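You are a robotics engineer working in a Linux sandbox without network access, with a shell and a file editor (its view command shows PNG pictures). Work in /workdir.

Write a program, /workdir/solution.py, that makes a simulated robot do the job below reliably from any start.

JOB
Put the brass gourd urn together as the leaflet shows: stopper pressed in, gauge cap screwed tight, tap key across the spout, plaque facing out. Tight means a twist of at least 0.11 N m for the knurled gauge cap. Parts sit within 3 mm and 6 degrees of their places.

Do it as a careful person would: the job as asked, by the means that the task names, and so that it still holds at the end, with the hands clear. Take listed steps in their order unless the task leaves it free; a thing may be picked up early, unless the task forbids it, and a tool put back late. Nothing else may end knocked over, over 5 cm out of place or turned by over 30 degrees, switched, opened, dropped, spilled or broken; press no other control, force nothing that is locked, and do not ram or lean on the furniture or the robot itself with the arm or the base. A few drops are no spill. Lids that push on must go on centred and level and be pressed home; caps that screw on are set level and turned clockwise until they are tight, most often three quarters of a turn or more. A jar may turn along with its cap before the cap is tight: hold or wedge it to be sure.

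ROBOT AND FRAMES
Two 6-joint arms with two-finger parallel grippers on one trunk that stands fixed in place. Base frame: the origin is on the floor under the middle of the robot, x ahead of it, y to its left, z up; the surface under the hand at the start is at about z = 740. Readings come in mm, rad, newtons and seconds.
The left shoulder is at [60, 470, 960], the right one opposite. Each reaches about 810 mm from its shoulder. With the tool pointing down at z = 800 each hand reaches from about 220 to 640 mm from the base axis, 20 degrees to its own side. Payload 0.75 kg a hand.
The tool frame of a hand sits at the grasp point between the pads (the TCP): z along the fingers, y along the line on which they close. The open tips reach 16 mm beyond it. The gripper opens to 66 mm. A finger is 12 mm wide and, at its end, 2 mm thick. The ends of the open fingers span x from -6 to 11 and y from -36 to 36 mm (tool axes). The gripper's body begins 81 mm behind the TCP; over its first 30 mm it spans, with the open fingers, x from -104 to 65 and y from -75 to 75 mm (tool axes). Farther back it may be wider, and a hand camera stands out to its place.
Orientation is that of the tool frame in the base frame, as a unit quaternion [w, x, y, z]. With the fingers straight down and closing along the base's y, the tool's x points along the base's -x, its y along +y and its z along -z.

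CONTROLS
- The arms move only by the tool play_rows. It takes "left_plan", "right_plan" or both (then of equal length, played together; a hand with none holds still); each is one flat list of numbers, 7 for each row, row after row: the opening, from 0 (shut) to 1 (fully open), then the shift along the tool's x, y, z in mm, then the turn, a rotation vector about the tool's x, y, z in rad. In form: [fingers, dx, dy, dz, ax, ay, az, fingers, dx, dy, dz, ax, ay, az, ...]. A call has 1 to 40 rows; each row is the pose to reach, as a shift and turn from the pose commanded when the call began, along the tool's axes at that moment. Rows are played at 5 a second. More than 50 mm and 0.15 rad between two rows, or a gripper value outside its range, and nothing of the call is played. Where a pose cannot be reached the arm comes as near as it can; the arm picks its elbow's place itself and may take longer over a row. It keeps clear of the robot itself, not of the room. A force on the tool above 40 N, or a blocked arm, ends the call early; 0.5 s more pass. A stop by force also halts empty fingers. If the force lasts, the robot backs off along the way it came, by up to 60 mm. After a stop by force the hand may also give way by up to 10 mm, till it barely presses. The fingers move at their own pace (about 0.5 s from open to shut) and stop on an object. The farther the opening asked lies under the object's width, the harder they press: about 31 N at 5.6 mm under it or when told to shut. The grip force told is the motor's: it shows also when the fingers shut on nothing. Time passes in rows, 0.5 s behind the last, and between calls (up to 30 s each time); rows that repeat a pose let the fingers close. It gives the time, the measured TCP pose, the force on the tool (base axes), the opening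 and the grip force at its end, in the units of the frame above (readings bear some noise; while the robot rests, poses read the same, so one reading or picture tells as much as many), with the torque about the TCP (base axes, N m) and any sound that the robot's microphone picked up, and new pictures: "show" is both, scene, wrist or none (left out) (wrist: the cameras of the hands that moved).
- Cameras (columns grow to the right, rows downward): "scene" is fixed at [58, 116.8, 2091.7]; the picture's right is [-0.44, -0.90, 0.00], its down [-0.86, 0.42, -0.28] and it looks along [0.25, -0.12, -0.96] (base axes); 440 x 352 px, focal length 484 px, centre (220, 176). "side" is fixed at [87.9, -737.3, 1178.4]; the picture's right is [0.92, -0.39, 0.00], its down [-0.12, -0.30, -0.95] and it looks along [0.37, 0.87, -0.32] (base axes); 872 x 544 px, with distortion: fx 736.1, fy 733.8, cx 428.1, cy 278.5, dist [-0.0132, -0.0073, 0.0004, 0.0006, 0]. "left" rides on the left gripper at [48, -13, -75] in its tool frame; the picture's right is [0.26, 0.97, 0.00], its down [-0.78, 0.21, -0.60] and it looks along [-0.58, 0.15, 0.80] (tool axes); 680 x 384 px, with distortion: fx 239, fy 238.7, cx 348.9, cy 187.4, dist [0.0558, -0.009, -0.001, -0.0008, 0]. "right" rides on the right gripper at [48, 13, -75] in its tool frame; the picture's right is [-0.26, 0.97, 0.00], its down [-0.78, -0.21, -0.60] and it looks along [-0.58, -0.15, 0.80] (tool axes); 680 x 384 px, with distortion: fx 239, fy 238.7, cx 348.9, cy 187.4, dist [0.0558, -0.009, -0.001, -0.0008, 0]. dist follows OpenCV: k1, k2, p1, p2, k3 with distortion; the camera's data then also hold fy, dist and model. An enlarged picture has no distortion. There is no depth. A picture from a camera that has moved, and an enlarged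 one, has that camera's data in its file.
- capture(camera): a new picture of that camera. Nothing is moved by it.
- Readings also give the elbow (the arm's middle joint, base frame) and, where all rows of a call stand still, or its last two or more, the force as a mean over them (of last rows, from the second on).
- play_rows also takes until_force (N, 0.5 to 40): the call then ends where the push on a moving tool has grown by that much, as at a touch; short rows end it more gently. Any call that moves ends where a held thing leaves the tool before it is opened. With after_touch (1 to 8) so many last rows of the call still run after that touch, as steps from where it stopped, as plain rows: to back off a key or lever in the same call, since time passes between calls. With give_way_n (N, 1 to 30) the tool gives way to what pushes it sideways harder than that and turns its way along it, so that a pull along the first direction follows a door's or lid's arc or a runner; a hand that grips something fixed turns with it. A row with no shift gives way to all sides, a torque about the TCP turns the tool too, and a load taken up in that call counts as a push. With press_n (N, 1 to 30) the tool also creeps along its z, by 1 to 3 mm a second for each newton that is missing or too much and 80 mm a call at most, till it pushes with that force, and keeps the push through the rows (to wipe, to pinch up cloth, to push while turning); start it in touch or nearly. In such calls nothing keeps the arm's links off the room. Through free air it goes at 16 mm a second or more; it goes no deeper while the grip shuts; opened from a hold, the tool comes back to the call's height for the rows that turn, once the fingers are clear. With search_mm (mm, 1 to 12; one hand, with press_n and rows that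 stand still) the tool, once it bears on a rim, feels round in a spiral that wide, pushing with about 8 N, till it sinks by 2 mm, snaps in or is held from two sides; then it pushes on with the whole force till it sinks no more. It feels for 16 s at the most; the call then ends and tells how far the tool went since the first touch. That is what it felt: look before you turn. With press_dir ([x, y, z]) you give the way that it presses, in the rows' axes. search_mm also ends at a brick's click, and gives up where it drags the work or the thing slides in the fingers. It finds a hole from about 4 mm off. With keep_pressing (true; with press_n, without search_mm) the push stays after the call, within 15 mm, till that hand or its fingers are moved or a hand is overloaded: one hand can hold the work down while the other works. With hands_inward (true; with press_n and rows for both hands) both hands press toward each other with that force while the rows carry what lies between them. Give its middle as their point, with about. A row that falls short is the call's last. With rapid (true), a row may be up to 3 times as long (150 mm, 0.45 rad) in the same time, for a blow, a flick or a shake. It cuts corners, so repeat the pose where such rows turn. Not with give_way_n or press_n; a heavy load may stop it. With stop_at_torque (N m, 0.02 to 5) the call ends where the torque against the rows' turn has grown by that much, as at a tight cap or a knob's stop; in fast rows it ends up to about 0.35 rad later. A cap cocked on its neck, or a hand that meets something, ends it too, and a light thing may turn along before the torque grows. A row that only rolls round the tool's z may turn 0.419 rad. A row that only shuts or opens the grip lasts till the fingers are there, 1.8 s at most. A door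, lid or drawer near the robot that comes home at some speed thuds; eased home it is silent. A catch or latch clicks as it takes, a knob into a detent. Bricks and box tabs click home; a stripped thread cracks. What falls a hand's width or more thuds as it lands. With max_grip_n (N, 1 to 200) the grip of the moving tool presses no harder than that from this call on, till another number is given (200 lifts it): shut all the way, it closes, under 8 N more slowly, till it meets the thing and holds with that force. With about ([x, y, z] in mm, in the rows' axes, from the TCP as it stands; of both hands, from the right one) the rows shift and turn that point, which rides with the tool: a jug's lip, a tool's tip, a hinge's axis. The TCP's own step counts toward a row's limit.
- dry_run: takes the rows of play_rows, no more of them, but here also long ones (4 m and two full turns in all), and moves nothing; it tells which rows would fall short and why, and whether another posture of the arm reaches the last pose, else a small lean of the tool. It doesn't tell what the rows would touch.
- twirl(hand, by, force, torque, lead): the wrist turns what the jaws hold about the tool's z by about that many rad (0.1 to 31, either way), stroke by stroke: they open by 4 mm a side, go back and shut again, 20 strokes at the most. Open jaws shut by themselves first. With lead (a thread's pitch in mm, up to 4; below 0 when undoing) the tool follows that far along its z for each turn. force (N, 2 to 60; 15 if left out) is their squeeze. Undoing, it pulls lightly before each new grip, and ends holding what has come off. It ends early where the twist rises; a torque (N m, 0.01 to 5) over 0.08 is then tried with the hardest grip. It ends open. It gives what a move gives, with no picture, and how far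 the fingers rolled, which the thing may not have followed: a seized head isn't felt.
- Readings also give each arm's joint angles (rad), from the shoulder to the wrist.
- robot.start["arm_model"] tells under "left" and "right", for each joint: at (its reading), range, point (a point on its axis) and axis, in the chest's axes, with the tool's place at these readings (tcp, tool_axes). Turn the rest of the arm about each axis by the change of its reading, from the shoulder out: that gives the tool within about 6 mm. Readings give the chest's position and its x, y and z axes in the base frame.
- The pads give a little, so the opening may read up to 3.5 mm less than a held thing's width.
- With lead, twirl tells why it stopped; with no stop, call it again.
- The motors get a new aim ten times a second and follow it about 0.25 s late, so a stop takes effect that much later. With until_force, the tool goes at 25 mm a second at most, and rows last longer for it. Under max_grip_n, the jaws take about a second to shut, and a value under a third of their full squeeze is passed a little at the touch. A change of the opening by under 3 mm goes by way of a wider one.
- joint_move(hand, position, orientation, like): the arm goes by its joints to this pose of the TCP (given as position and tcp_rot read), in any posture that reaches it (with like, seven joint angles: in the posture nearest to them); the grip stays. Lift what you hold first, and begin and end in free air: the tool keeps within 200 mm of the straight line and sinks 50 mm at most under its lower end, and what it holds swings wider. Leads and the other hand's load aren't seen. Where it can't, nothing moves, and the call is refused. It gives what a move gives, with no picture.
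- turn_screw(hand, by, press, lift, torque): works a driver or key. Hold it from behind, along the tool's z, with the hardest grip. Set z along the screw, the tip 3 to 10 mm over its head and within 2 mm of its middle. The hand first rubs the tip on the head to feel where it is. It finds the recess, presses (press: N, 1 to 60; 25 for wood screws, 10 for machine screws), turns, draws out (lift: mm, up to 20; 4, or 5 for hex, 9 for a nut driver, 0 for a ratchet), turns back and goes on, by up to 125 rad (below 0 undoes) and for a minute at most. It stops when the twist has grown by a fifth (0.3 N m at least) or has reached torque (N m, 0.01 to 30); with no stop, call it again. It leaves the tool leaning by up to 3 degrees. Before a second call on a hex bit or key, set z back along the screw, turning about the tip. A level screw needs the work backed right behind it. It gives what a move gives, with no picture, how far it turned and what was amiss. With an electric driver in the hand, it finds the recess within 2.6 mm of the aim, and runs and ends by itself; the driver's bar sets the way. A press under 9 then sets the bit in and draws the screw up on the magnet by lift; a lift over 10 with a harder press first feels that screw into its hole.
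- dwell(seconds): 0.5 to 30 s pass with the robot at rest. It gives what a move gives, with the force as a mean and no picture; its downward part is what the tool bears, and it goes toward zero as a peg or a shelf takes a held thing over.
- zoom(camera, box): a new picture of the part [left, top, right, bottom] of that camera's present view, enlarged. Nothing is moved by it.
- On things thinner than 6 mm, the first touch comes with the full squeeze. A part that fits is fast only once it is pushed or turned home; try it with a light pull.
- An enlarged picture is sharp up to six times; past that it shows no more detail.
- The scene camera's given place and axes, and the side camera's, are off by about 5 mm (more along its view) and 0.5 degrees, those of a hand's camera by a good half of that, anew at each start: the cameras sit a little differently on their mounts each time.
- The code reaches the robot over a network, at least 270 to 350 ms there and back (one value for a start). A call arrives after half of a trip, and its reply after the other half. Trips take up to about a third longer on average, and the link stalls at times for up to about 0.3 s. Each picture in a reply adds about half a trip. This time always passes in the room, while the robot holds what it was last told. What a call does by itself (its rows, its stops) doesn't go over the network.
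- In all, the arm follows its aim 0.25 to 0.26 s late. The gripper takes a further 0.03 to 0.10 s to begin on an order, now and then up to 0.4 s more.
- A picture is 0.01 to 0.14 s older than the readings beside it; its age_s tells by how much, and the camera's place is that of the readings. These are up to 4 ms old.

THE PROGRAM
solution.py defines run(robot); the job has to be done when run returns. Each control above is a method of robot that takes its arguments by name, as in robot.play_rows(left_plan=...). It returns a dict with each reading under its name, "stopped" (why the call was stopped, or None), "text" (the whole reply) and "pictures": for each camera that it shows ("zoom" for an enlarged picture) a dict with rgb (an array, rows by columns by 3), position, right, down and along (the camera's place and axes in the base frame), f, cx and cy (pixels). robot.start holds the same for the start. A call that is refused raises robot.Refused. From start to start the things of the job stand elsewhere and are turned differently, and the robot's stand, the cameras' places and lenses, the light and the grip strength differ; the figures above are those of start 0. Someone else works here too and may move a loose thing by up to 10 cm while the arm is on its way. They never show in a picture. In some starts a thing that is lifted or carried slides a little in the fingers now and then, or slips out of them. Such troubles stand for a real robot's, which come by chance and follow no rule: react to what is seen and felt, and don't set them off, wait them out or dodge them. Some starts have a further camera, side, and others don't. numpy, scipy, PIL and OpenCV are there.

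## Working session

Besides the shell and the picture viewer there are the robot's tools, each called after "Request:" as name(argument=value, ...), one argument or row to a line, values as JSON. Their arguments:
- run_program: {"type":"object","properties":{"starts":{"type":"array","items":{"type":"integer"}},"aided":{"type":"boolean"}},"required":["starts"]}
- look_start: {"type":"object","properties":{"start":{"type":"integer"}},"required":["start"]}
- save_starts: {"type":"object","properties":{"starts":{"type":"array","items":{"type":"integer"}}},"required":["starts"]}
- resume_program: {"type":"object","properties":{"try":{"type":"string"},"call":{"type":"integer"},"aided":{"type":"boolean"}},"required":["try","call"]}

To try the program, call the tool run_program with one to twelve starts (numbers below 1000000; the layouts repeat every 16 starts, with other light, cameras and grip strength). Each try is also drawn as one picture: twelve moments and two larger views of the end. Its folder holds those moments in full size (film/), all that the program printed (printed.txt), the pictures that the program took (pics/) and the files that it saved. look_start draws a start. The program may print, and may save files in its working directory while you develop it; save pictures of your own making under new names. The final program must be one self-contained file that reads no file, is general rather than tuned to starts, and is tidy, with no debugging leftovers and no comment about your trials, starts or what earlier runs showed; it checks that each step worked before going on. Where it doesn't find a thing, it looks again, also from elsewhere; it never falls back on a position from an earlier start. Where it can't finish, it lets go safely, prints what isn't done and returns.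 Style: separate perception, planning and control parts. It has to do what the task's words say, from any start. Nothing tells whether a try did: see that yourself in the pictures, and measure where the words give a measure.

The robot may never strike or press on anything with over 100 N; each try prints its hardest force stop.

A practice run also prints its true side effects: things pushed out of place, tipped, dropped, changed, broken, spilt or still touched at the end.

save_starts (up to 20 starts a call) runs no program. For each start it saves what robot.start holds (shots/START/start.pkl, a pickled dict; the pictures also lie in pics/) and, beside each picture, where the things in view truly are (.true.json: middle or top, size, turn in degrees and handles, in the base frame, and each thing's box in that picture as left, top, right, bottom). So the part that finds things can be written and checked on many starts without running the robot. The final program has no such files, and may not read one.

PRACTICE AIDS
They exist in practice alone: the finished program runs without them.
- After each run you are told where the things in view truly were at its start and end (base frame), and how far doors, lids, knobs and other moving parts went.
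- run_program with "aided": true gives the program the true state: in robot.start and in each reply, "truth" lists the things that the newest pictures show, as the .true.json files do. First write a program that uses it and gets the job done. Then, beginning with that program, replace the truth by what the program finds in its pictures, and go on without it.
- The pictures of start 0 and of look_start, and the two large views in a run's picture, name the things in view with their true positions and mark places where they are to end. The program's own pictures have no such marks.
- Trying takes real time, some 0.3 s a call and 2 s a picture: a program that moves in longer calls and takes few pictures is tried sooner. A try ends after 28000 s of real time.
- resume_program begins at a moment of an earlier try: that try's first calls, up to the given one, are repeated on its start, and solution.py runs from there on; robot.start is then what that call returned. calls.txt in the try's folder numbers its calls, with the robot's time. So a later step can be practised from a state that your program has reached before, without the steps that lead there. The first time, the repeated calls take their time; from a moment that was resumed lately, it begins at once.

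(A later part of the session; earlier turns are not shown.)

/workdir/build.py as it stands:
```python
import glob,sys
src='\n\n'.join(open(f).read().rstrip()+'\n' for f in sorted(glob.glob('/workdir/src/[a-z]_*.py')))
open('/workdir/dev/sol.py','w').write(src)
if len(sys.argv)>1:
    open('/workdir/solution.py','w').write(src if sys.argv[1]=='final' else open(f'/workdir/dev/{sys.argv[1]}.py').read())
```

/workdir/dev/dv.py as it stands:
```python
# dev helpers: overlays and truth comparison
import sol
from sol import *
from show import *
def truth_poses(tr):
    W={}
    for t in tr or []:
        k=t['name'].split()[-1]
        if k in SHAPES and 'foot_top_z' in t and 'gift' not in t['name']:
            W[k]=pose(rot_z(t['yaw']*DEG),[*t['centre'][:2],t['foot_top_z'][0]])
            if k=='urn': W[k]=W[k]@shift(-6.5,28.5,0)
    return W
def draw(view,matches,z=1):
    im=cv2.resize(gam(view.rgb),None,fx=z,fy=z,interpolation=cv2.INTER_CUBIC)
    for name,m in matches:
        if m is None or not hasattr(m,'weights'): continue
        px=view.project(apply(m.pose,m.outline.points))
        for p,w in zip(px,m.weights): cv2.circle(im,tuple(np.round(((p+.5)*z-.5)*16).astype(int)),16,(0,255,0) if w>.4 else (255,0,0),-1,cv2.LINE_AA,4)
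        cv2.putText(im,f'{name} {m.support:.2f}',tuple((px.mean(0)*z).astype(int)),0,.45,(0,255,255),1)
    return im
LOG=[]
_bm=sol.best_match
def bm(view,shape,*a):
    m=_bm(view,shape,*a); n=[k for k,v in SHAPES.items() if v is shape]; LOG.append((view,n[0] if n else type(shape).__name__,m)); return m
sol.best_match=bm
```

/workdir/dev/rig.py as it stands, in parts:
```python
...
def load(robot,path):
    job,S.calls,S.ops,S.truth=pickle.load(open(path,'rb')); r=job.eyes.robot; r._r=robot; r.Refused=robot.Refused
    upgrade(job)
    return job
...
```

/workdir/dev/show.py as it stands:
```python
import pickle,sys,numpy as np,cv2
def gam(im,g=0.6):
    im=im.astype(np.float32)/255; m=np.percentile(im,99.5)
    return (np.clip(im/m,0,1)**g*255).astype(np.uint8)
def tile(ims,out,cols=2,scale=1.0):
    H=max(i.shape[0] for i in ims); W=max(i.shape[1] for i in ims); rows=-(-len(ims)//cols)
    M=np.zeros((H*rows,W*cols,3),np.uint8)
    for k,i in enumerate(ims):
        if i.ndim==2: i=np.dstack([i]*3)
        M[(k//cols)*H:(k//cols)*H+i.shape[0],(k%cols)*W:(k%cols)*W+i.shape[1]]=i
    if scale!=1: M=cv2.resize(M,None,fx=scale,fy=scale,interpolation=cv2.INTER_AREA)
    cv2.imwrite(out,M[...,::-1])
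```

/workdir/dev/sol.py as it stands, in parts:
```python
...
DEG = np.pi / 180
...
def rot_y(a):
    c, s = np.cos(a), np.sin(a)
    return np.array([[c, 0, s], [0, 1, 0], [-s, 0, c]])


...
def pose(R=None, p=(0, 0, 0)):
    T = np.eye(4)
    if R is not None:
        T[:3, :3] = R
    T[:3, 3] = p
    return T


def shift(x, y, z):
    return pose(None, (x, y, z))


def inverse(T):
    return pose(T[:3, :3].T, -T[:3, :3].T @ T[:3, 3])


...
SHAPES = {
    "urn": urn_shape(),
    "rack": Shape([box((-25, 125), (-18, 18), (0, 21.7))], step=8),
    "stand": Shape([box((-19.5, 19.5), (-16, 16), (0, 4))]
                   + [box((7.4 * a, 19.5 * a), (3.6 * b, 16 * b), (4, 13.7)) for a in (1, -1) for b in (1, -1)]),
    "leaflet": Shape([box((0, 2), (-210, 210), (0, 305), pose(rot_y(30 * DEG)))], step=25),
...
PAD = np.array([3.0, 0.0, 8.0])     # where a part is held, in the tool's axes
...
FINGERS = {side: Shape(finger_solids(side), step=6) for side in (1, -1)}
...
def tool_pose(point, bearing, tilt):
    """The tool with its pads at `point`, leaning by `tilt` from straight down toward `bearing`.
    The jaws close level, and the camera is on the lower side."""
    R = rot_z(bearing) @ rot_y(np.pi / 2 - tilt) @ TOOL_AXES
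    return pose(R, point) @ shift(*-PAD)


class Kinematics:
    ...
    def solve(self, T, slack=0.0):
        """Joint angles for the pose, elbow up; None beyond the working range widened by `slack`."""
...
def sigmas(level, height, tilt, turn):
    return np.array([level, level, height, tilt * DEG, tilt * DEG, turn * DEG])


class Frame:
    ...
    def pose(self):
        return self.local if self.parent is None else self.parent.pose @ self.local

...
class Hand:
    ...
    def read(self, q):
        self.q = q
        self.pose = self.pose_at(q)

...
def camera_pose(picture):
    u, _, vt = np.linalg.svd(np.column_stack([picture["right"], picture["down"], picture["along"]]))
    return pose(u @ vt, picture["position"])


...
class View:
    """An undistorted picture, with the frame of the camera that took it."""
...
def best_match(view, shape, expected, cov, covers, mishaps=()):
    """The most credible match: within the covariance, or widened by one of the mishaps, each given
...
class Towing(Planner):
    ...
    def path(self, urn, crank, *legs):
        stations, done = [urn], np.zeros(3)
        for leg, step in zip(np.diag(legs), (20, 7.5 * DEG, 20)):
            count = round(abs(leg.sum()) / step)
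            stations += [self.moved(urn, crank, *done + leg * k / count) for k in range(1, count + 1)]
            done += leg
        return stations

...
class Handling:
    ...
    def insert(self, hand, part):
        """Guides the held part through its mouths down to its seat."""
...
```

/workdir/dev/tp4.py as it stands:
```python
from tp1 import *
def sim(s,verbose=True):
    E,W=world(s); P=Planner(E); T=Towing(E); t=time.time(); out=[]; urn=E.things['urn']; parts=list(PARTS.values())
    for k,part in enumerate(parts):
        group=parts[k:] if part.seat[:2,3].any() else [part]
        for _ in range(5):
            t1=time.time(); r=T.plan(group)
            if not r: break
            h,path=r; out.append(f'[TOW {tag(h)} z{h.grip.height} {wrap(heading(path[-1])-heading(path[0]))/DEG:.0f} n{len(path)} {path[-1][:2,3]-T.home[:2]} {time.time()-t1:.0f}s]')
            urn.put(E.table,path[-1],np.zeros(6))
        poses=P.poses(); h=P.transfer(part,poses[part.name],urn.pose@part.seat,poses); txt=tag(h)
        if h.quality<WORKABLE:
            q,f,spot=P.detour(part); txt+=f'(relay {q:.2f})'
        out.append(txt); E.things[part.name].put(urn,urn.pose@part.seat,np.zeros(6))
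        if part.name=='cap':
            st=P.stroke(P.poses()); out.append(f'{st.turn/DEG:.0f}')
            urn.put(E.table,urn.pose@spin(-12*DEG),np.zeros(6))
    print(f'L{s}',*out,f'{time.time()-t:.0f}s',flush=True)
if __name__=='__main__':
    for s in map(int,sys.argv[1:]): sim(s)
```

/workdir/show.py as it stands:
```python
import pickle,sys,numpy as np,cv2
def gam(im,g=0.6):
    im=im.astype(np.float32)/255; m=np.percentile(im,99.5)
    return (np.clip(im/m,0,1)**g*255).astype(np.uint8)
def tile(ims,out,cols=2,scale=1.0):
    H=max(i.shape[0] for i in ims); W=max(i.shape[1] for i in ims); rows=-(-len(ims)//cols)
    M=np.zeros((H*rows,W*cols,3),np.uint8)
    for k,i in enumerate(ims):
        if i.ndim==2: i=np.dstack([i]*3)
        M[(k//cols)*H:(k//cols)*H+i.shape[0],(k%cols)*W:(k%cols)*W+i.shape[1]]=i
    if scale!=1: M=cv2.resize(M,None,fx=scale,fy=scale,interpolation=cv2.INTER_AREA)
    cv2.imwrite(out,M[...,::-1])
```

View /workdir/runs/044_start208/film.png

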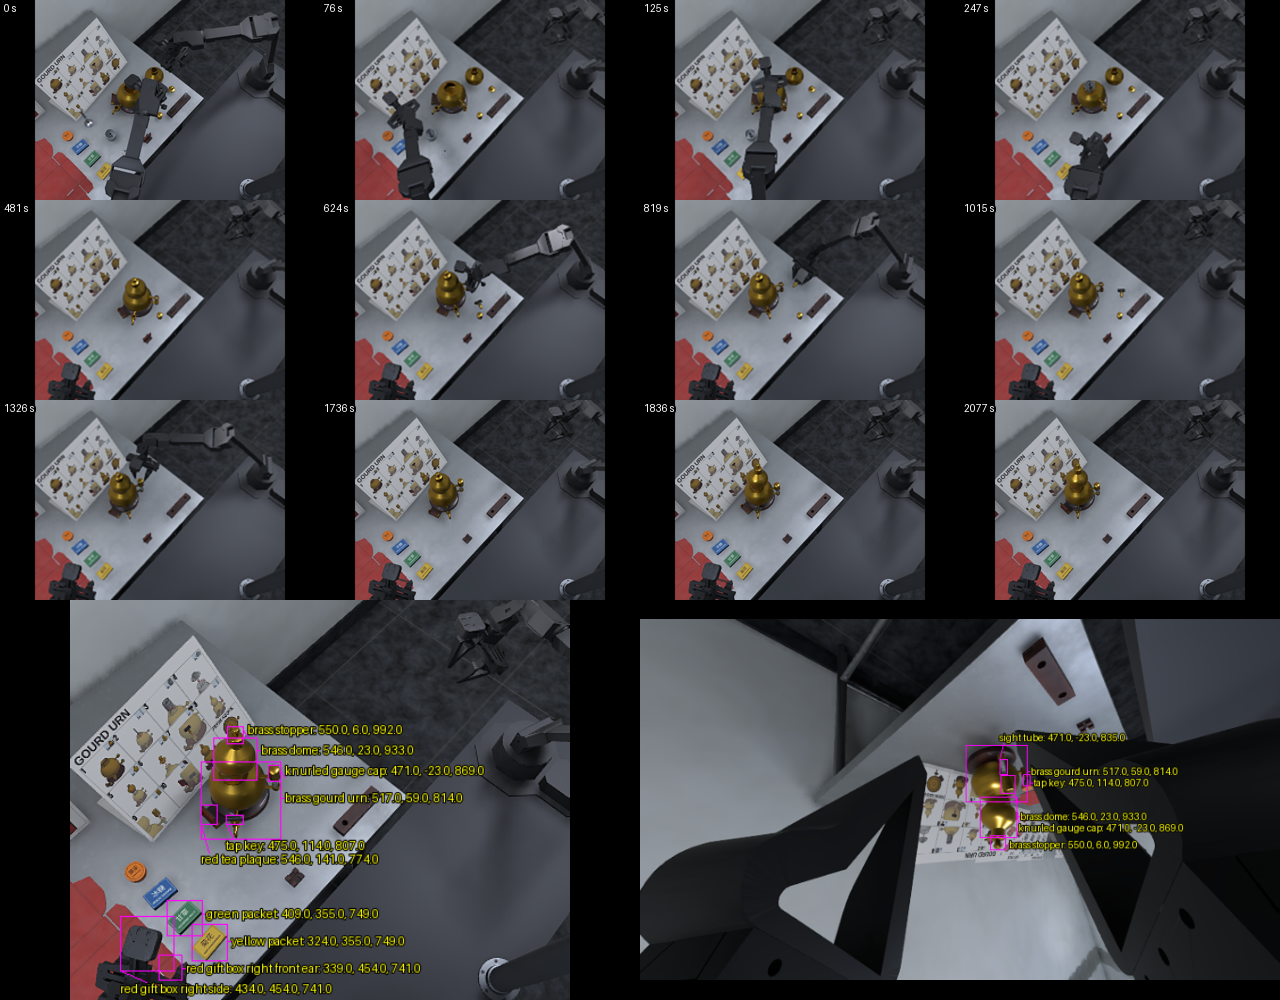

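```bash
cd /workdir/runs/044_start208 && ls | head; ls pics | wc -l; ls pics | head -5; head -c 600 calls.txt; grep -n -i "stopped\|heard\|snap\|thud" calls.txt | cut -c1-200 | head -20; cat ../../m.py
```

```text
calls.txt
film
film.png
pics
printed.txt
solution.py
916
000_left.json
000_left.png
000_right.json
000_right.png
000_scene.json
1 4.7 s play_rows
2 5.8 s joint_move
3 10.6 s play_rows
4 11.7 s joint_move
5 12.0 s capture
6 12.7 s zoom
7 13.2 s zoom
8 13.7 s zoom
9 14.3 s zoom
10 14.8 s zoom
11 15.3 s zoom
12 15.9 s zoom
13 16.4 s zoom
14 17.0 s zoom
15 17.6 s zoom
16 18.1 s zoom
17 30.9 s zoom
18 34.6 s play_rows
19 35.0 s zoom
20 39.4 s play_rows
21 39.7 s zoom
22 40.4 s zoom
23 45.3 s play_rows
24 46.4 s joint_move
25 51.7 s play_rows
26 52.0 s zoom
27 56.2 s play_rows
28 56.5 s zoom
29 58.7 s play_rows
30 62.8 s play_rows
31 63.8 s joint_move
32 68.0 s play_rows
33 68.3 s zoom
34 68.9 s zoom
35 70.9 s play_rows
36 7# montage: python m.py cols RUN_START call...   or   python m.py cols files...
import sys,cv2,glob,numpy as np
cols=int(sys.argv[1]); a=sys.argv[2:]
if '/' not in a[0]:
    r,s=a[0].split('_'); a=[f'/workdir/runs/{int(r):03d}_start{s}/v{int(x):04d}.jpg' for x in a[1:]]
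ims=[]; W=680 if cols<3 else 500
for f in a:
    i=cv2.imread(f)
    if i is None: print('missing',f); continue
    i=cv2.resize(i,(W,int(i.shape[0]*W/i.shape[1])),interpolation=cv2.INTER_AREA); cv2.putText(i,f.split('/')[-1],(4,14),0,.5,(0,255,255),1); ims.append(i)
h=max(i.shape[0] for i in ims); ims=[np.pad(i,((0,h-i.shape[0]),(0,0),(0,0))) for i in ims]
while len(ims)%cols: ims.append(0*ims[0])
cv2.imwrite('/tmp/m.png',np.vstack([np.hstack(ims[k:k+cols]) for k in range(0,len(ims),cols)]))
```

```bash
cd /workdir/runs/044_start208 && awk '$2>1690 && $2<1850' calls.txt | awk '{printf "%s:%s:%s ",$1,$2,substr($4,1,1)}'; echo; ls pics | tail -3; ls film; cat pics/300_zoom.json 2>/dev/null | head -30; ls pics | sed -n '700,706p'
```

```text
967:1690.8:p 968:1692.2:p 969:1693.7:p 970:1695.1:p 971:1695.4:z 972:1697.2:p 973:1698.9:p 974:1700.5:p 975:1700.8:z 976:1702.6:p 977:1702.9:z 978:1703.6:z 979:1705.5:p 980:1706.7:p 981:1707.0:z 982:1707.7:z 983:1709.4:p 984:1710.6:p 985:1712.0:p 986:1713.5:p 987:1715.0:p 988:1716.5:p 989:1716.8:z 990:1718.6:p 991:1720.1:p 992:1721.8:p 993:1722.1:z 994:1723.9:p 995:1725.4:d 996:1726.9:d 997:1729.0:p 998:1734.6:p 999:1735.7:j 1000:1736.0:c 1001:1736.4:z 1002:1736.9:z 1003:1737.5:z 1004:1738.0:z 1005:1738.4:z 1006:1738.9:z 1007:1739.4:z 1008:1740.0:z 1009:1740.5:z 1010:1741.0:z 1011:1747.3:p 1012:1747.6:z 1013:1748.3:z 1014:1751.5:p 1015:1753.6:p 1016:1755.4:p 1017:1757.2:p 1018:1759.0:p 1019:1760.9:p 1020:1762.6:p 1021:1764.2:p 1022:1764.6:z 1023:1765.3:z 1024:1767.7:p 1025:1769.5:p 1026:1771.5:p 1027:1773.3:p 1028:1775.1:p 1029:1776.9:p 1030:1779.0:p 1031:1781.0:p 1032:1781.3:z 1033:1782.0:z 1034:1785.3:p 1035:1788.7:p 1036:1792.3:p 1037:1796.2:p 1038:1800.0:p 1039:1803.8:p 1040:1807.6:p 1041:1811.5:p 1042:1811.8:z 1043:1812.5:z 1044:1813.3:z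 1045:1815.2:d 1046:1816.6:d 1047:1818.8:p 1048:1821.0:p 1049:1823.1:p 1050:1825.2:p 1051:1827.4:p 1052:1829.5:p 1053:1834.7:p 1054:1835.8:j 1055:1836.1:c 1056:1836.6:z 1057:1837.1:z 1058:1837.6:z 1059:1838.0:z 1060:1838.5:z 1061:1839.0:z 1062:1839.5:z 1063:1840.0:z 1064:1840.5:z 1065:1841.0:z 
996_zoom.png
997_zoom.json
997_zoom.png
00_0s.png
01_76s.png
02_125s.png
03_247s.png
04_481s.png
05_624s.png
06_819s.png
07_1015s.png
08_1326s.png
09_1736s.png
10_1836s.png
11_2077s.png
647_zoom.png
648_zoom.json
648_zoom.png
649_zoom.json
649_zoom.png
650_zoom.json
650_zoom.png
```

```bash
cd /workdir/runs/044_start208 && ls pics | grep -E "^10[0-4].*png" | tr '\n' ' '; cd /workdir; python m.py 3 $(for k in 977 978 989 993 1012 1013 1022 1023 1032 1033 1042 1043; do ls runs/044_start208/pics/${k}_zoom.png; done)
```

```text
1002_zoom.png 1003_zoom.png 1008_zoom.png 1010_zoom.png 1011_zoom.png 1016_zoom.png 1017_zoom.png 1022_zoom.png 1024_zoom.png 1025_zoom.png 1034_zoom.png 1038_zoom.png 1040_zoom.png 1041_zoom.png 1044_zoom.png 1045_zoom.png 104_zoom.png ls: cannot access 'runs/044_start208/pics/977_zoom.png': No such file or directory
ls: cannot access 'runs/044_start208/pics/978_zoom.png': No such file or directory
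ls: cannot access 'runs/044_start208/pics/993_zoom.png': No such file or directory
ls: cannot access 'runs/044_start208/pics/1012_zoom.png': No such file or directory
ls: cannot access 'runs/044_start208/pics/1013_zoom.png': No such file or directory
ls: cannot access 'runs/044_start208/pics/1023_zoom.png': No such file or directory
ls: cannot access 'runs/044_start208/pics/1032_zoom.png': No such file or directory
ls: cannot access 'runs/044_start208/pics/1033_zoom.png': No such file or directory
ls: cannot access 'runs/044_start208/pics/1042_zoom.png': No such file or directory
ls: cannot access 'runs/044_start208/pics/1043_zoom.png': No such file or directory
```

View /tmp/m.png

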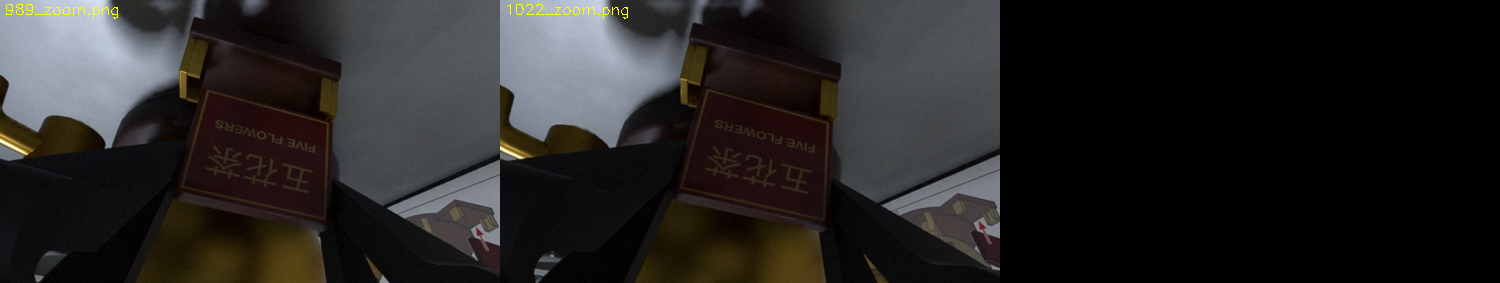

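```bash
cd /workdir/runs/044_start208 && python - <<'E'
import glob,json
fs=sorted(glob.glob('pics/*.json'),key=lambda f:int(f.split('/')[1].split('_')[0]))
fs=[f for f in fs if not f.startswith('pics/000')]
calls=[l.split() for l in open('calls.txt')]
pc=[c for c in calls if c[3] in('zoom','capture')]
print(len(fs),len(pc))
print(open(fs[-1]).read()[:600])
print([(c[0],f.split('/')[1].split('_')[0]) for c,f in zip(pc,fs) if 900<int(c[0])<1110 ])
E
```

```text
454 454
{"position": [232.7, -493.7, 1071.8], "right": [-0.749, 0.6378, 0.1796], "down": [0.3196, 0.1104, 0.9411], "along": [0.5804, 0.7623, -0.2865], "f": 1198.3, "cx": 131.6, "cy": 286.6, "age_s": 0.023}
[('901', '963'), ('902', '964'), ('904', '966'), ('906', '968'), ('909', '971'), ('910', '972'), ('912', '974'), ('913', '975'), ('918', '980'), ('919', '981'), ('926', '989'), ('928', '991'), ('929', '992'), ('933', '996'), ('934', '997'), ('939', '1002'), ('940', '1003'), ('945', '1008'), ('947', '1010'), ('948', '1011'), ('953', '1016'), ('954', '1017'), ('959', '1022'), ('961', '1024'), ('962', '1025'), ('971', '1034'), ('975', '1038'), ('977', '1040'), ('978', '1041'), ('981', '1044'), ('982', '1045'), ('989', '1052'), ('993', '1056'), ('1000', '1064'), ('1001', '1065'), ('1002', '1066'), ('1003', '1067'), ('1004', '1068'), ('1005', '1069'), ('1006', '1070'), ('1007', '1071'), ('1008', '1072'), ('1009', '1073'), ('1010', '1074'), ('1012', '1076'), ('1013', '1077'), ('1022', '1086'), ('1023', '1087'), ('1032', '1096'), ('1033', '1097'), ('1042', '1106'), ('1043', '1107'), ('1044', '1108'), ('1055', '1120'), ('1056', '1121'), ('1057', '1122'), ('1058', '1123'), ('1059', '1124'), ('1060', '1125'), ('1061', '1126'), ('1062', '1127'), ('1063', '1128'), ('1064', '1129'), ('1065', '1130'), ('1067', '1132'), ('1072',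 '1137'), ('1075', '1140'), ('1078', '1143'), ('1081', '1146'), ('1082', '1147'), ('1084', '1149'), ('1085', '1150'), ('1087', '1152'), ('1088', '1153'), ('1091', '1156'), ('1092', '1157'), ('1094', '1159'), ('1095', '1160'), ('1106', '1171'), ('1107', '1172'), ('1108', '1173'), ('1109', '1174')]
```

```bash
cd /workdir; python m.py 3 $(for k in 1040 1041 1052 1056 1076 1077 1086 1087 1096 1097 1106 1107; do ls runs/044_start208/pics/${k}_zoom.png; done)
```

```text
(no output)
```

View /tmp/m.png

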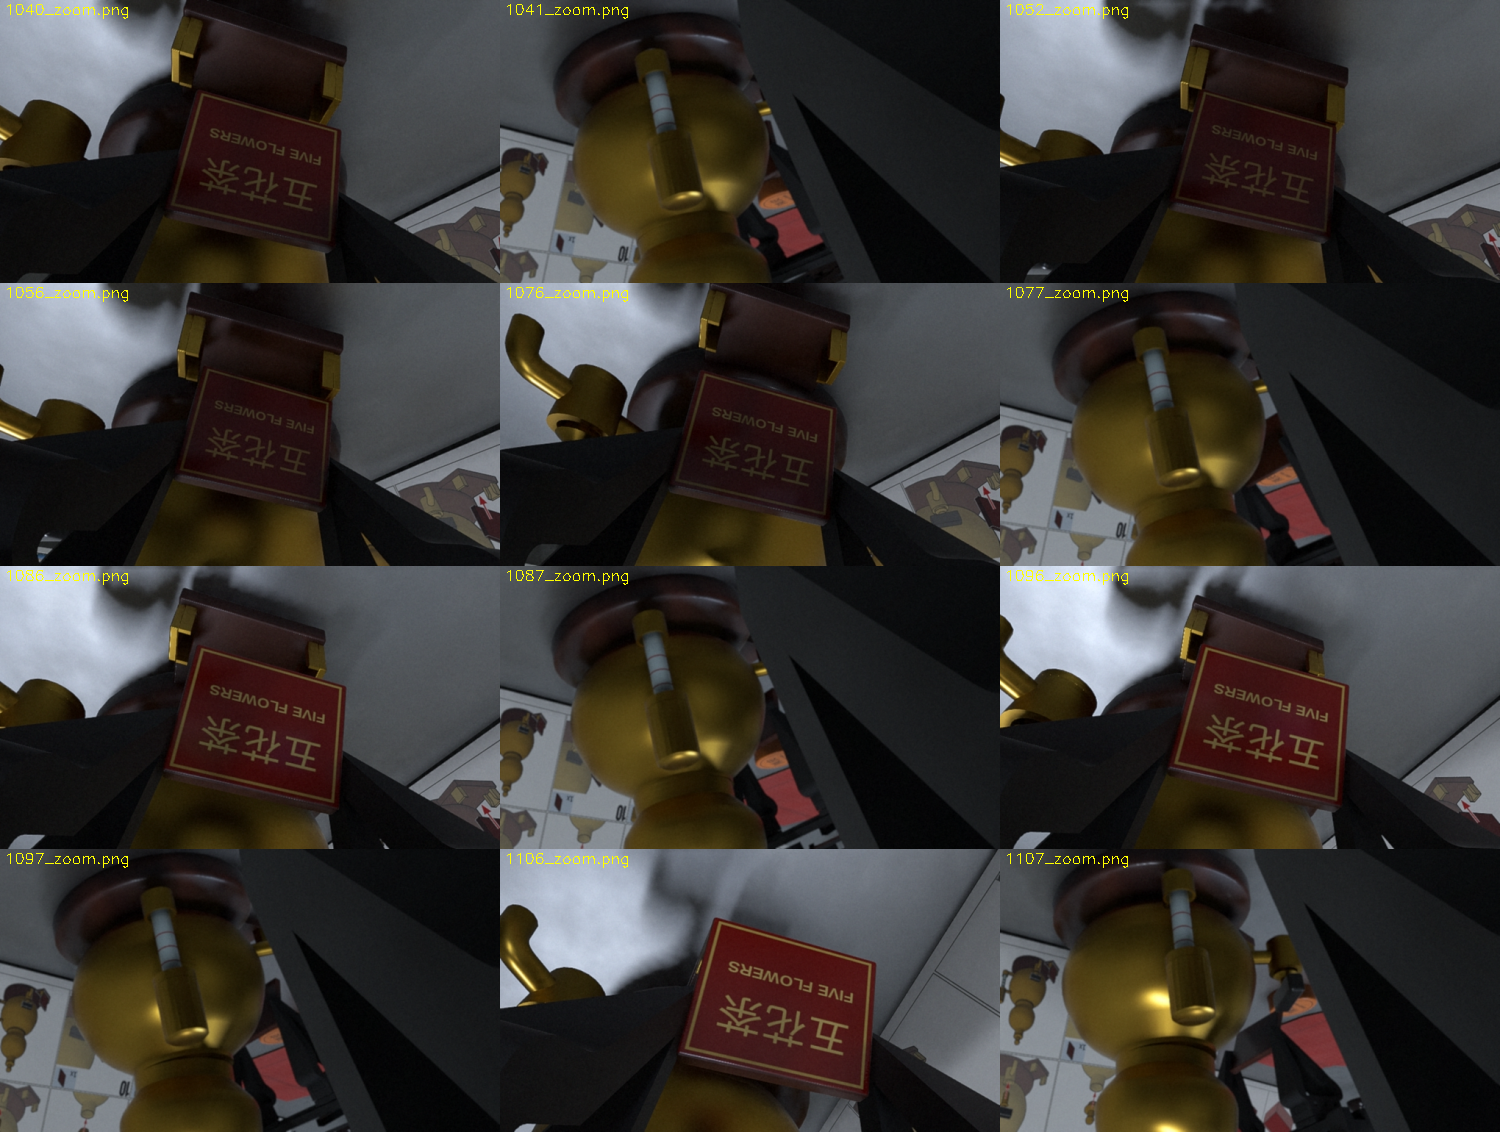

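```bash
cd /workdir/runs/044_start208 && cat > /tmp/t1.py <<'E'
import sys,json,glob; sys.path.insert(0,'/workdir/dev')
from sol import *
np.set_printoptions(suppress=True,precision=2,linewidth=200)
ld=lambda k: json.load(open(glob.glob(f'pics/{k}_zoom.json')[0]))
s=json.load(open('pics/000_left.json')); 
K=Kinematics((60,470,960))
# nominal mount
M=pose(np.column_stack([(0.26,0.97,0),(-0.78,0.21,-0.60),(-0.58,0.15,0.80)]),(48,-13,-75)); u,_,vt=np.linalg.svd(M[:3,:3]); M[:3,:3]=u@vt
for k in (963,966,968,971,974,980,989,991,996,1002,1008,1010,1016,1022,1024,1034,1038,1040,1044,1052,1056,1076,1086,1096,1106,1108):
    p=ld(k)
    if p['position'][1]<-200: continue
    T=camera_pose(p)@inverse(M); q=K.solve(T,slack=.4)
    print(k,T[:3,3],'tilt %.1f'%(np.arccos(-T[2,2])/DEG),'bear %.1f'%(np.arctan2(T[1,2],T[0,2])/DEG),'roll %.1f'%(T[2,1]/DEG),q)
E
python /tmp/t1.py
```

```text
963 [281.62 107.71 825.65] tilt 28.0 bear -2.1 roll -0.4 [-1.23  0.39  1.97  0.72  0.72 -1.74]
966 [280.52 107.18 812.58] tilt 28.3 bear -3.6 roll -1.3 [-1.23  0.42  1.99  0.76  0.68 -1.8 ]
968 [280.65 106.22 782.25] tilt 28.1 bear -3.0 roll -0.8 [-1.23  0.5   1.98  0.83  0.63 -1.88]
971 [282.31 105.72 819.4 ] tilt 27.9 bear -0.9 roll 0.3 [-1.23  0.41  1.95  0.72  0.73 -1.74]
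974 [495.49 131.48 830.58] tilt 32.1 bear -73.4 roll 0.7 [-0.53  0.62  1.56 -0.65  0.64  1.24]
980 [494.69 133.62 808.21] tilt 32.2 bear -73.4 roll 0.8 [-0.53  0.66  1.58 -0.7   0.6   1.31]
989 [498.2  132.   805.94] tilt 33.6 bear -71.9 roll 1.7 [-0.52  0.66  1.58 -0.75  0.57  1.36]
991 [498.51 131.88 813.11] tilt 30.7 bear -75.3 roll -0.6 [-0.53  0.67  1.52 -0.64  0.66  1.22]
996 [493.25 134.59 812.01] tilt 33.4 bear -70.9 roll 2.5 [-0.53  0.63  1.61 -0.74  0.56  1.37]
1002 [493.96 134.42 812.07] tilt 32.4 bear -72.5 roll 1.5 [-0.53  0.64  1.59 -0.71  0.59  1.32]
1008 [496.2  132.59 805.17] tilt 34.6 bear -70.5 roll 3.0 [-0.52  0.65  1.61 -0.8   0.54  1.43]
1010 [495.67 132.32 813.87] tilt 31.4 bear -73.8 roll 0.5 [-0.53  0.65  1.56 -0.66  0.62  1.26]
1016 [493.94 135.88 812.58] tilt 32.9 bear -73.2 roll 1.3 [-0.52  0.64  1.59 -0.73  0.6   1.35]
1022 [495.98 134.03 805.04] tilt 35.3 bear -71.1 roll 3.0 [-0.52  0.65  1.62 -0.84  0.54  1.48]
1024 [496.69 133.54 813.54] tilt 32.1 bear -74.1 roll 0.6 [-0.52  0.65  1.56 -0.69  0.62  1.3 ]
1034 [498.4  133.92 805.15] tilt 35.1 bear -69.9 roll 3.1 [-0.52  0.65  1.62 -0.83  0.53  1.45]
1038 [499.98 131.51 804.92] tilt 35.9 bear -69.0 roll 3.9 [-0.52  0.66  1.62 -0.85  0.51  1.48]
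1040 [501.12 130.25 814.75] tilt 32.1 bear -74.2 roll 0.6 [-0.52  0.66  1.53 -0.67  0.64  1.28]
1044 [493.96 133.27 812.49] tilt 32.6 bear -73.2 roll 1.0 [-0.53  0.64  1.58 -0.71  0.6   1.32]
1052 [494.79 132.82 804.96] tilt 34.9 bear -70.8 roll 2.9 [-0.52  0.65  1.62 -0.82  0.53  1.45]
1056 [497.64 129.36 804.57] tilt 35.8 bear -69.9 roll 3.6 [-0.53  0.66  1.62 -0.85  0.52  1.48]
1076 [494.28 134.24 830.67] tilt 33.5 bear -73.9 roll 1.0 [-0.52  0.61  1.58 -0.71  0.63  1.32]
1086 [500.13 129.89 820.39] tilt 20.0 bear -66.6 roll 2.9 [-0.59  0.68  1.4  -0.27  0.78  0.88]
1096 [507.35 134.81 827.89] tilt 16.8 bear -67.7 roll 2.1 [-0.58  0.7   1.32 -0.21  0.89  0.84]
1106 [536.35 145.17 861.16] tilt 4.5 bear -10.4 roll 4.2 [-0.61  0.86  0.88  0.03  1.33  0.73]
1108 [536.09 144.99 861.17] tilt 4.5 bear -10.5 roll 4.1 [-0.61  0.86  0.88  0.03  1.33  0.73]
```

```bash
cd /workdir/runs/044_start208 && cat > /tmp/t2.py <<'E'
exec(open('/tmp/t1.py').read().split('for k in')[0])
import dv
ims=[]
G=tool_pose((0,0,31),np.pi/2,28*DEG); L=inverse(G)
for k in (971,974,980,989,1008,1022,1040,1052,1056,1076,1086,1096,1106):
    p=ld(k); p['rgb']=cv2.imread(f'pics/{k}_zoom.png')[...,::-1].copy()
    v=View(p,None); out=[]
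    covers=[(FINGERS[s],inverse(M)@shift(0,s*24.5,0)) for s in(1,-1)]
    ms=[]
    for a in range(-30,31,6):
        E=inverse(M)@shift(*PAD)@pose(rot_y(a*DEG))@shift(*-PAD)@L
        m=best_match(v,SHAPES['plaque'],E,np.diag(sigmas(4,4,4,4)**2),covers)
        if m: ms.append(m)
    ms.sort(key=lambda m:-m.support)
    for m in ms[:4]:
        T=M@m.pose; out.append(f'{m.support:.2f} t{np.arctan2(-T[0,2],-T[2,2])/DEG:.1f} foot{T[:3,3].round(0)}')
    print(k,' | '.join(out)); ims.append(dv.draw(v,[('p',ms[0])]))
for k,i in enumerate(ims): cv2.imwrite(f'/tmp/i{k}.png',i[...,::-1])
E
python /tmp/t2.py; cd /workdir; python m.py 3 /tmp/i{0,1,3,6,7,8,9,10,11}.png
```

```text
971 0.89 t30.4 foot[17.  2. 41.] | 0.89 t30.3 foot[17.  2. 41.] | 0.83 t27.9 foot[18.  0. 38.] | 0.76 t27.7 foot[17.  2. 42.]
974 0.87 t28.9 foot[16.  0. 41.] | 0.86 t31.3 foot[16.  1. 44.] | 0.81 t21.5 foot[18.  3. 36.] | 0.81 t19.8 foot[17.  3. 35.]
980 0.91 t29.3 foot[15.  1. 44.] | 0.90 t29.0 foot[16.  2. 42.] | 0.83 t31.0 foot[14.  1. 46.] | 0.82 t27.1 foot[16.  2. 41.]
989 0.93 t29.6 foot[17.  2. 41.] | 0.92 t29.7 foot[17.  2. 41.] | 0.85 t27.8 foot[16.  1. 45.] | 0.79 t29.9 foot[16.  1. 43.]
1008 0.91 t30.2 foot[17.  1. 45.] | 0.85 t28.7 foot[16.  1. 45.] | 0.79 t30.9 foot[16.  1. 43.] | 0.78 t8.7 foot[ 6.  1. 41.]
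1022 0.85 t31.0 foot[17.  0. 41.] | 0.85 t33.1 foot[16.  2. 44.] | 0.84 t28.8 foot[16.  1. 45.] | 0.77 t8.8 foot[ 6.  1. 41.]
1040 0.90 t32.4 foot[16.  2. 43.] | 0.74 t9.6 foot[ 6.  0. 41.] | 0.73 t26.6 foot[16.  1. 41.] | 0.71 t14.0 foot[ 5.  1. 47.]
1052 0.91 t32.4 foot[16.  2. 43.] | 0.90 t31.4 foot[16.  3. 42.] | 0.85 t30.3 foot[17.  2. 45.] | 0.82 t34.9 foot[17.  2. 44.]
1056 0.91 t33.3 foot[16.  2. 43.] | 0.76 t10.1 foot[ 6.  0. 41.] | 0.75 t6.8 foot[ 2. -0. 44.] | 0.71 t48.8 foot[19.  1. 41.]
1076 0.90 t33.5 foot[16.  2. 43.] | 0.88 t31.1 foot[18.  1. 43.] | 0.82 t36.1 foot[17.  2. 43.] | 0.80 t24.8 foot[19.  3. 34.]
1086 0.82 t30.5 foot[19.  1. 38.] | 0.73 t10.2 foot[ 7.  0. 41.] | 0.71 t15.0 foot[ 4.  1. 48.] | 0.71 t7.9 foot[ 3. -0. 43.]
1096 0.82 t30.4 foot[19.  1. 38.] | 0.73 t10.1 foot[ 7.  0. 41.] | 0.72 t14.9 foot[ 5.  1. 48.] | 0.70 t11.1 foot[ 6.  2. 44.]
1106 0.89 t33.1 foot[18.  1. 44.] | 0.86 t33.1 foot[18.  1. 43.] | 0.75 t29.9 foot[19.  1. 38.] | 0.75 t53.0 foot[20.  2. 41.]
```

View /tmp/m.png

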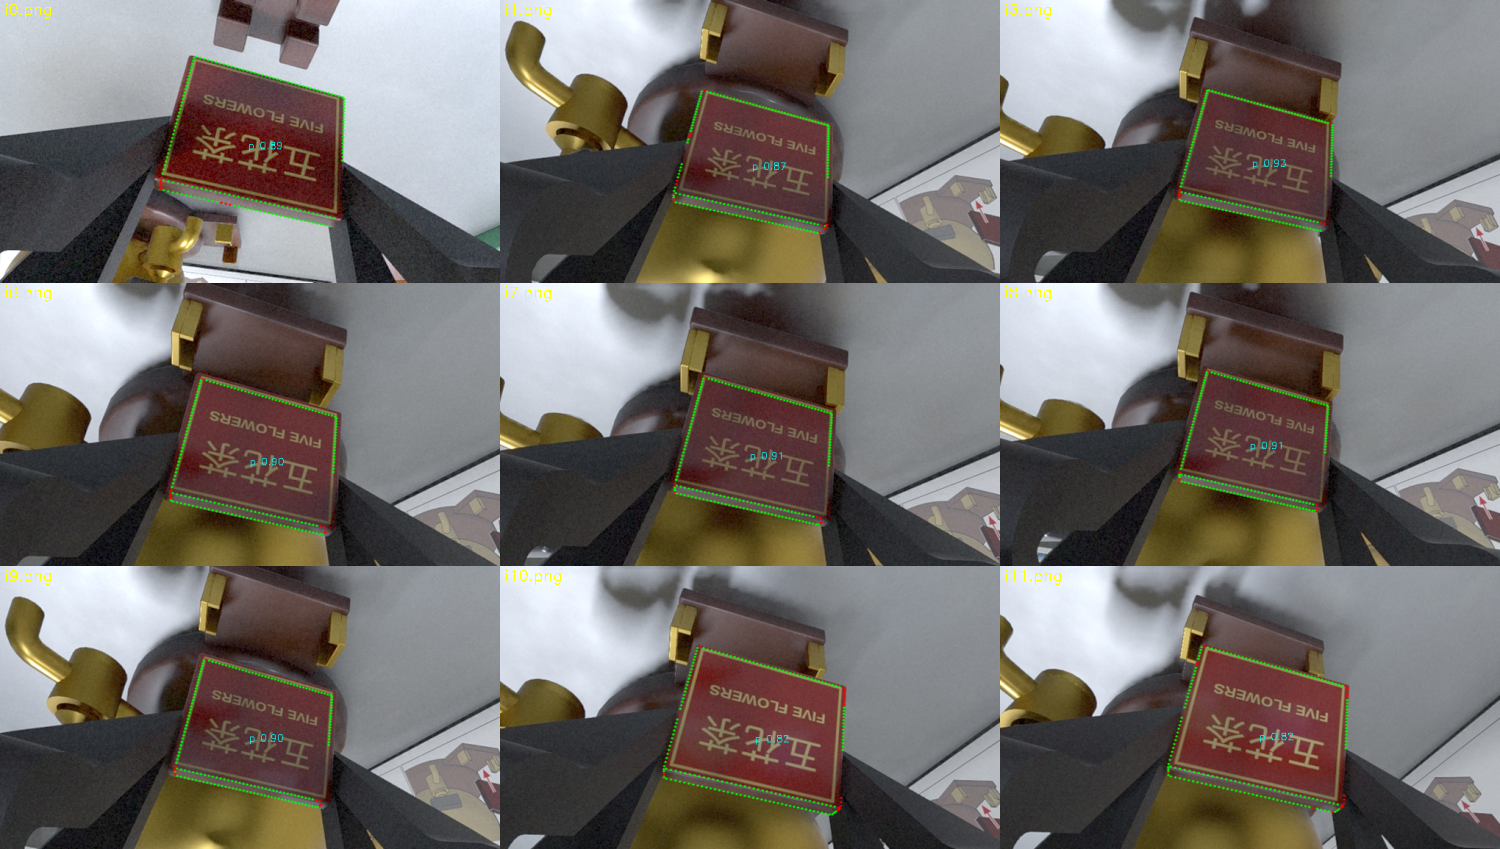

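```bash
cd /workdir && cat > dev/t_peek.py <<'E'
def run(robot):
    s=robot.start
    for k,v in s.items():
        if k.startswith('left') or k in('t','stopped','text'): print(k,v)
E
python build.py t_peek
```

```text
(no output)
```

Request:
resume_program(
  try="044_start208",
  call=1014,
)

```text
start 208: the program ran to its end; ended at 1752 s after 0 calls; force stops 0; side effects: ur plaque is still touched; picture: runs/045_start208/film.png
truly, at the start (base frame, mm): brass gourd urn middle [478.0, 39.0, 814.0], turned 176.0 degrees; riser stem middle [555.0, 247.0, 822.0], turned 122.0 degrees; herb basket middle [420.0, 219.0, 767.0], turned 10.0 degrees; spreader disc middle [318.0, 227.0, 748.0], turned 139.0 degrees; brass dome middle [481.0, -155.0, 792.0], turned -34.0 degrees; tap key middle [284.0, -75.0, 767.0], turned -90.0 degrees; sight tube middle [284.0, -175.0, 789.0], turned 90.0 degrees; red tea plaque middle [284.0, 110.0, 766.0], turned -90.0 degrees; brass stopper middle [371.0, -169.0, 759.0], turned 67.0 degrees; knurled gauge cap middle [316.0, -16.0, 758.0], turned 158.0 degrees; yellow packet middle [324.0, 355.0, 749.0], turned -86.0 degrees; green packet middle [409.0, 355.0, 749.0], turned -90.0 degrees
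truly, at the end (base frame, mm): brass gourd urn middle [493.0, 43.0, 814.0], turned -120.0 degrees; riser stem middle [521.0, 34.0, 852.0], turned 150.0 degrees; herb basket middle [522.0, 34.0, 882.0], turned 0.0 degrees; spreader disc middle [522.0, 34.0, 918.0], turned 104.0 degrees; brass dome middle [520.0, 33.0, 928.0], turned 86.0 degrees; tap key middle [436.0, 82.0, 807.0], turned -121.0 degrees; sight tube middle [473.0, -49.0, 835.0], turned 90.0 degrees; red tea plaque middle [494.0, 137.0, 820.0], turned -166.0 degrees; brass stopper middle [520.0, 33.0, 990.0], turned 85.0 degrees; knurled gauge cap middle [473.0, -49.0, 869.0], turned 159.0 degrees; gourd urn leaflet middle [731.0, 87.0, 873.0], turned -83.0 degrees; blue packet middle [494.0, 355.0, 749.0], turned -94.0 degrees; green packet middle [409.0, 355.0, 749.0], turned -90.0 degrees; orange tin middle [579.0, 360.0, 749.0], turned -90.0 degrees; yellow packet middle [324.0, 355.0, 749.0], turned -86.0 degrees; red gift box right back ear middle [528.0, 454.0, 741.0], turned to 0.0 degrees (shut 90.0, open 0.0)
truly, parts that move: red gift box right front ear turns from 90 (shut) to 0 (open) degrees: -0 at the start, -0 to -0 on the way, -0 at the end; red gift box inner wall turns from 90 (shut) to 0 (open) degrees: -0 at the start, -0 to -0 on the way, -0 at the end; red gift box right side turns from 90 (shut) to 0 (open) degrees: 0 at the start, 0 to 0 on the way, 0 at the end; red gift box wall top turns from 90 (shut) to 0 (open) degrees: -0 at the start, -0 to -0 on the way, -0 at the end; red gift box right back ear turns from 90 (shut) to 0 (open) degrees: 0 at the start, 0 to 0 on the way, 0 at the end; red gift box right lid wing turns from 90 (shut) to 0 (open) degrees: 0 at the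 start, 0 to 0 on the way, 0 at the end
stopped None
text t: 1751.5
left_position: [495.1, 129.3, 837.2]
left_tcp_rot: [0.115, 0.617, 0.774, -0.083]
left_ft_force: [-6.0, 5.2, 0.3]
left_moment: [-0.1, 0.0, -0.02]
left_width: 48.8
left_gripper_force: 33.1
left_joint angles: [0.599, 0.688, 0.0, 1.314, 0.225, 0.934, -0.862]
left_elbow: [255.0, 337.0, 1154.1]
right_position: [282.0, -425.8, 1041.6]
right_tcp_rot: [0.271, -0.483, 0.815, 0.173]
right_ft_force: [-0.6, -0.7, -0.2]
right_moment: [-0.01, -0.01, -0.04]
right_width: 42.9
right_gripper_force: 0.0
right_joint angles: [-0.368, -0.592, 0.0, 2.304, 0.661, 1.4, -1.545]
right_elbow: [-50.0, -428.0, 1242.1]
left joints allow a turn about the tool's z of: [2.094, -3.84]
chest position: [0.0, -0.0, 960.1]
chest axes: [[1.0, 0.0, 0.0], [0.0, 1.0, 0.0], [0.0, 0.0, 1.0]]
t 1751.5
left_position [495.1, 129.3, 837.2]
left_tcp_rot [0.115, 0.617, 0.774, -0.083]
left_ft_force [-6.0, 5.2, 0.3]
left_moment [-0.1, 0.0, -0.02]
left_width 48.8
left_gripper_force 33.1
left_joint angles [0.599, 0.688, 0.0, 1.314, 0.225, 0.934, -0.862]
left_elbow [255.0, 337.0, 1154.1]
left joints allow a turn about the tool's z of [2.094, -3.84]
```

```bash
cd /workdir; for d in runs/04[02]_start* runs/037_start* runs/036_start*; do [ -f $d/log.txt ] && echo $(basename $d) $(grep wring $d/log.txt | awk '{printf "%s/%s/%s%s ",$3,$4,$5,($6?"/"substr($6,5):"")}' | sed 's/h//g'); done; python - <<'E'
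calls=[l.split() for l in open('/workdir/runs/044_start211/calls.txt')]
print(''.join(c[3][0] for c in calls[330:]))
E
```

```text
040_start17
040_start20 2/-120/4.5/348 -1/-120/4.2/238 11/-120/3.9/128 11/-120/3.6/10 19/-120/3.2/244 6/-120/2.8/129 3/-120/2.3/21 14/-120/2.0/263 8/-120/1.4/141 35/-80/1.1/112 27/-120/0.5/112 35/-80/0.2/112
040_start28
040_start30 1/-120/4.5/39 23/-120/4.1/277 2/-120/3.8/166 13/-120/3.4/48 16/-120/3.1/286 19/-120/2.8/166 -1/-120/2.3/57 -1/-120/1.9/309 11/-120/1.5/191 35/-60/1.2/160 36/-100/0.7/160 37/-100/0.6/160
042_start17 -11/-50/4.8/129 -9/-50/4.6/79 5/-50/4.4/29 -15/-50/4.3/341 -21/-50/4.1/291 -13/-50/3.8/240 -16/-50/3.6/190 -14/-50/3.5/139 -12/-50/3.3/90 -21/-50/3.2/40 -5/-50/3.0/348 1/-50/2.8/300 -9/-50/2.6/249 -19/-50/2.4/199 -12/-50/2.2/149 -14/-50/2.0/98 5/-50/1.7/50 18/-50/1.5/359 30/-50/1.3/309 18/-50/0.9/260 15/-50/0.8/209 25/-50/0.7/177 50/-50/0.5/178 46/-50/0.5/177
042_start22 -3/-90/4.8/135 1/-90/4.6/47 1/-90/4.4/316 5/-90/4.0/227 4/-90/3.7/136 13/-90/3.3/47 0/-90/2.9/315 14/-90/2.5/226 6/-90/2.1/135 3/-90/1.7/47 -1/-90/1.4/316 16/-90/1.0/242 32/-90/0.8/230 27/-90/0.5/231 38/-72/0.3/230
042_start25 24/-120/4.7/103 7/-120/4.4/345 14/-120/4.1/228 19/-120/3.7/105 -5/-120/3.3/344 -6/-120/2.9/223 -7/-120/2.5/97 -1/-120/2.0/342 12/-120/1.5/228 41/-120/1.2/227 39/-100/0.4/226 31/-100/0.3/227
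042_start28 -12/-70/4.5/276 4/-70/4.5/205 8/-70/4.3/134 -1/-70/4.1/63 4/-70/3.8/350 2/-70/3.6/279 6/-70/3.3/207 9/-70/3.0/136 6/-70/2.7/63 6/-70/2.4/350 3/-70/2.1/279 8/-70/1.8/207 8/-70/1.6/135 5/-70/1.3/63 14/-70/1.0/352 25/-70/0.8/346 39/-70/0.2/346 29/-70/0.1/346
037_start0 -2/-120/4.7/246 20/-120/4.3/128 15/-120/3.9/3 9/-120/3.4/248 1/-120/3.0/129 16/-120/2.8/8 4/-120/2.4/249 5/-120/2.0/129 14/-120/1.6/9 43/-60/1.3/359 51/-60/0.3/358 41/-40/0.2/359
037_start4
037_start5 -13/-100/4.8/59 -9/-100/4.6/313 -4/-100/4.3/206 -11/-100/3.8/98 -13/-100/3.5/351 1/-100/3.1/241 -3/-100/2.6/135 -15/-100/2.1/33 -10/-100/1.7/292 6/-100/1.3/201 22/-100/1.0/155 23/-100/0.8/156 33/-40/0.5/155 27/-100/0.5/155
037_start7 -3/-100/4.8/168 1/-100/4.5/66 2/-100/4.2/325 1/-100/3.9/227 0/-100/3.5/130 -2/-100/3.1/29 0/-100/2.7/289 -4/-100/2.1/191 -3/-100/1.7/94 3/-100/1.3/352 8/-100/1.0/269 36/-100/0.6/269 48/-40/0.3/268 38/-40/0.3/268
036_start2 [0/-12]/liminf/ [-17/-12]/liminf/ [1/-12]/liminf/ [-6/-15]/liminf/ [0/-7]/liminf/ [-18/-6]/liminf/ [-9/-9]/liminf/ [-6/-9]/liminf/ [-7/-9]/liminf/ [-1/-10]/liminf/ [2/-14]/liminf/ [-7/-8]/liminf/ [-5/0]/liminf/ [-4/-15]/liminf/ [-8/-9]/liminf/ [-9/-17]/liminf/ [-12/-15]/liminf/ [-6/-5]/liminf/ [4/17]/liminf/ [29/3/15/ [33/10/27]/.06 [30/19/28]/.06 [41/17/26]/.06 [33/21/37]/.06 [19/23/31]/.06 [33/16/35]/.06 [34/10/27]/.06 [30/9/29]/.06
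zzpzppzppzppppzzppzzppzzpppzpppzppppzppzpppzppzzppzzpzpzppppzzpzzppppzzppzzpppzppzzzppzzpppppzzzpppzzzpzzzpzzzppppzpppzppzzpzzpzppzppppppppzppppppzppppppzppppppppzppppppzppppppzppppppzpppppppppzppppppzppppzzpzppppppzzpzpppppzzpzzpjpzzpzppzpppzzpzzpppzzppppzppppzppzzpj
```

```bash
cd /workdir/dev && python tp4.py 3; cd /workdir/runs/044_start211; cat > /tmp/t3.py <<'E'
exec(open('/tmp/t1.py').read().split('for k in')[0])
import sys
fs=sorted(glob.glob('pics/*.json'),key=lambda f:int(f.split('/')[1].split('_')[0])); fs=[f for f in fs if not f.startswith('pics/000')]
calls=[l.split() for l in open('calls.txt')]
pc={c[0]:f for c,f in zip([c for c in calls if c[3] in('zoom','capture')],fs)}
t0=0; s=''
for c in calls[int(sys.argv[1]):int(sys.argv[2])]:
    s+= f'[{pc[c[0]][5:].split("_")[0]}] ' if c[0] in pc else f'{float(c[1])-t0:.1f} '; t0=float(c[1])
print(s)
E
python /tmp/t3.py 435 560
```

```text
L3 r1.00/t28 l.91/t38 r1.00/t28 r1.00/t28 r1.00/t28 r1.00/t28 r1.00/t28 r1.00/t28 -120 l.54/t28 7s
[481] 1.7 [484] [485] [486] 1.6 1.7 1.2 1.2 [491] 2.0 1.4 1.4 [495] 2.1 2.2 [498] [499] 2.3 [501] [502] 2.0 [504] 1.7 2.1 [507] 1.7 1.2 1.2 1.9 5.2 6.2 2.5 6.6 [517] 1.7 2.0 5.3 6.2 2.9 6.6 [525] 1.7 2.0 5.3 6.2 2.9 6.7 [532] 1.8 1.2 1.3 1.8 5.2 6.5 2.4 6.7 [542] 1.8 2.0 5.3 6.4 2.5 6.4 [550] 1.8 1.8 5.3 6.4 2.4 6.7 [557] 1.8 1.8 5.2 6.5 2.0 6.6 [565] 1.8 1.2 1.2 1.2 1.9 5.2 6.2 2.5 6.6 [576] 1.7 2.1 5.2 6.2 2.3 6.6 [583] 2.3 2.8 2.9 2.0 [588] [589] 3.0 [591] 1.7 1.2 2.0 2.8 2.9 2.0 [599] [600] 2.9 [602] 1.6 2.1 2.8 2.8 2.0 [608] [609] 2.4 [611] [612] 5.6 
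```

```bash
cd /workdir/runs/044_start208; python - <<'E'
import cv2,numpy as np
a=cv2.imread('pics/971_zoom.png')[60:320,190:490]; b=cv2.imread('pics/1106_zoom.png')[80:340,230:530]
g=lambda i:(255*(cv2.resize(i,None,fx=2.5,fy=2.5,interpolation=cv2.INTER_CUBIC)/255)**.6).astype(np.uint8)
cv2.imwrite('/tmp/m.png',np.hstack([g(a),g(b)]))
E
```

```text
(no output)
```

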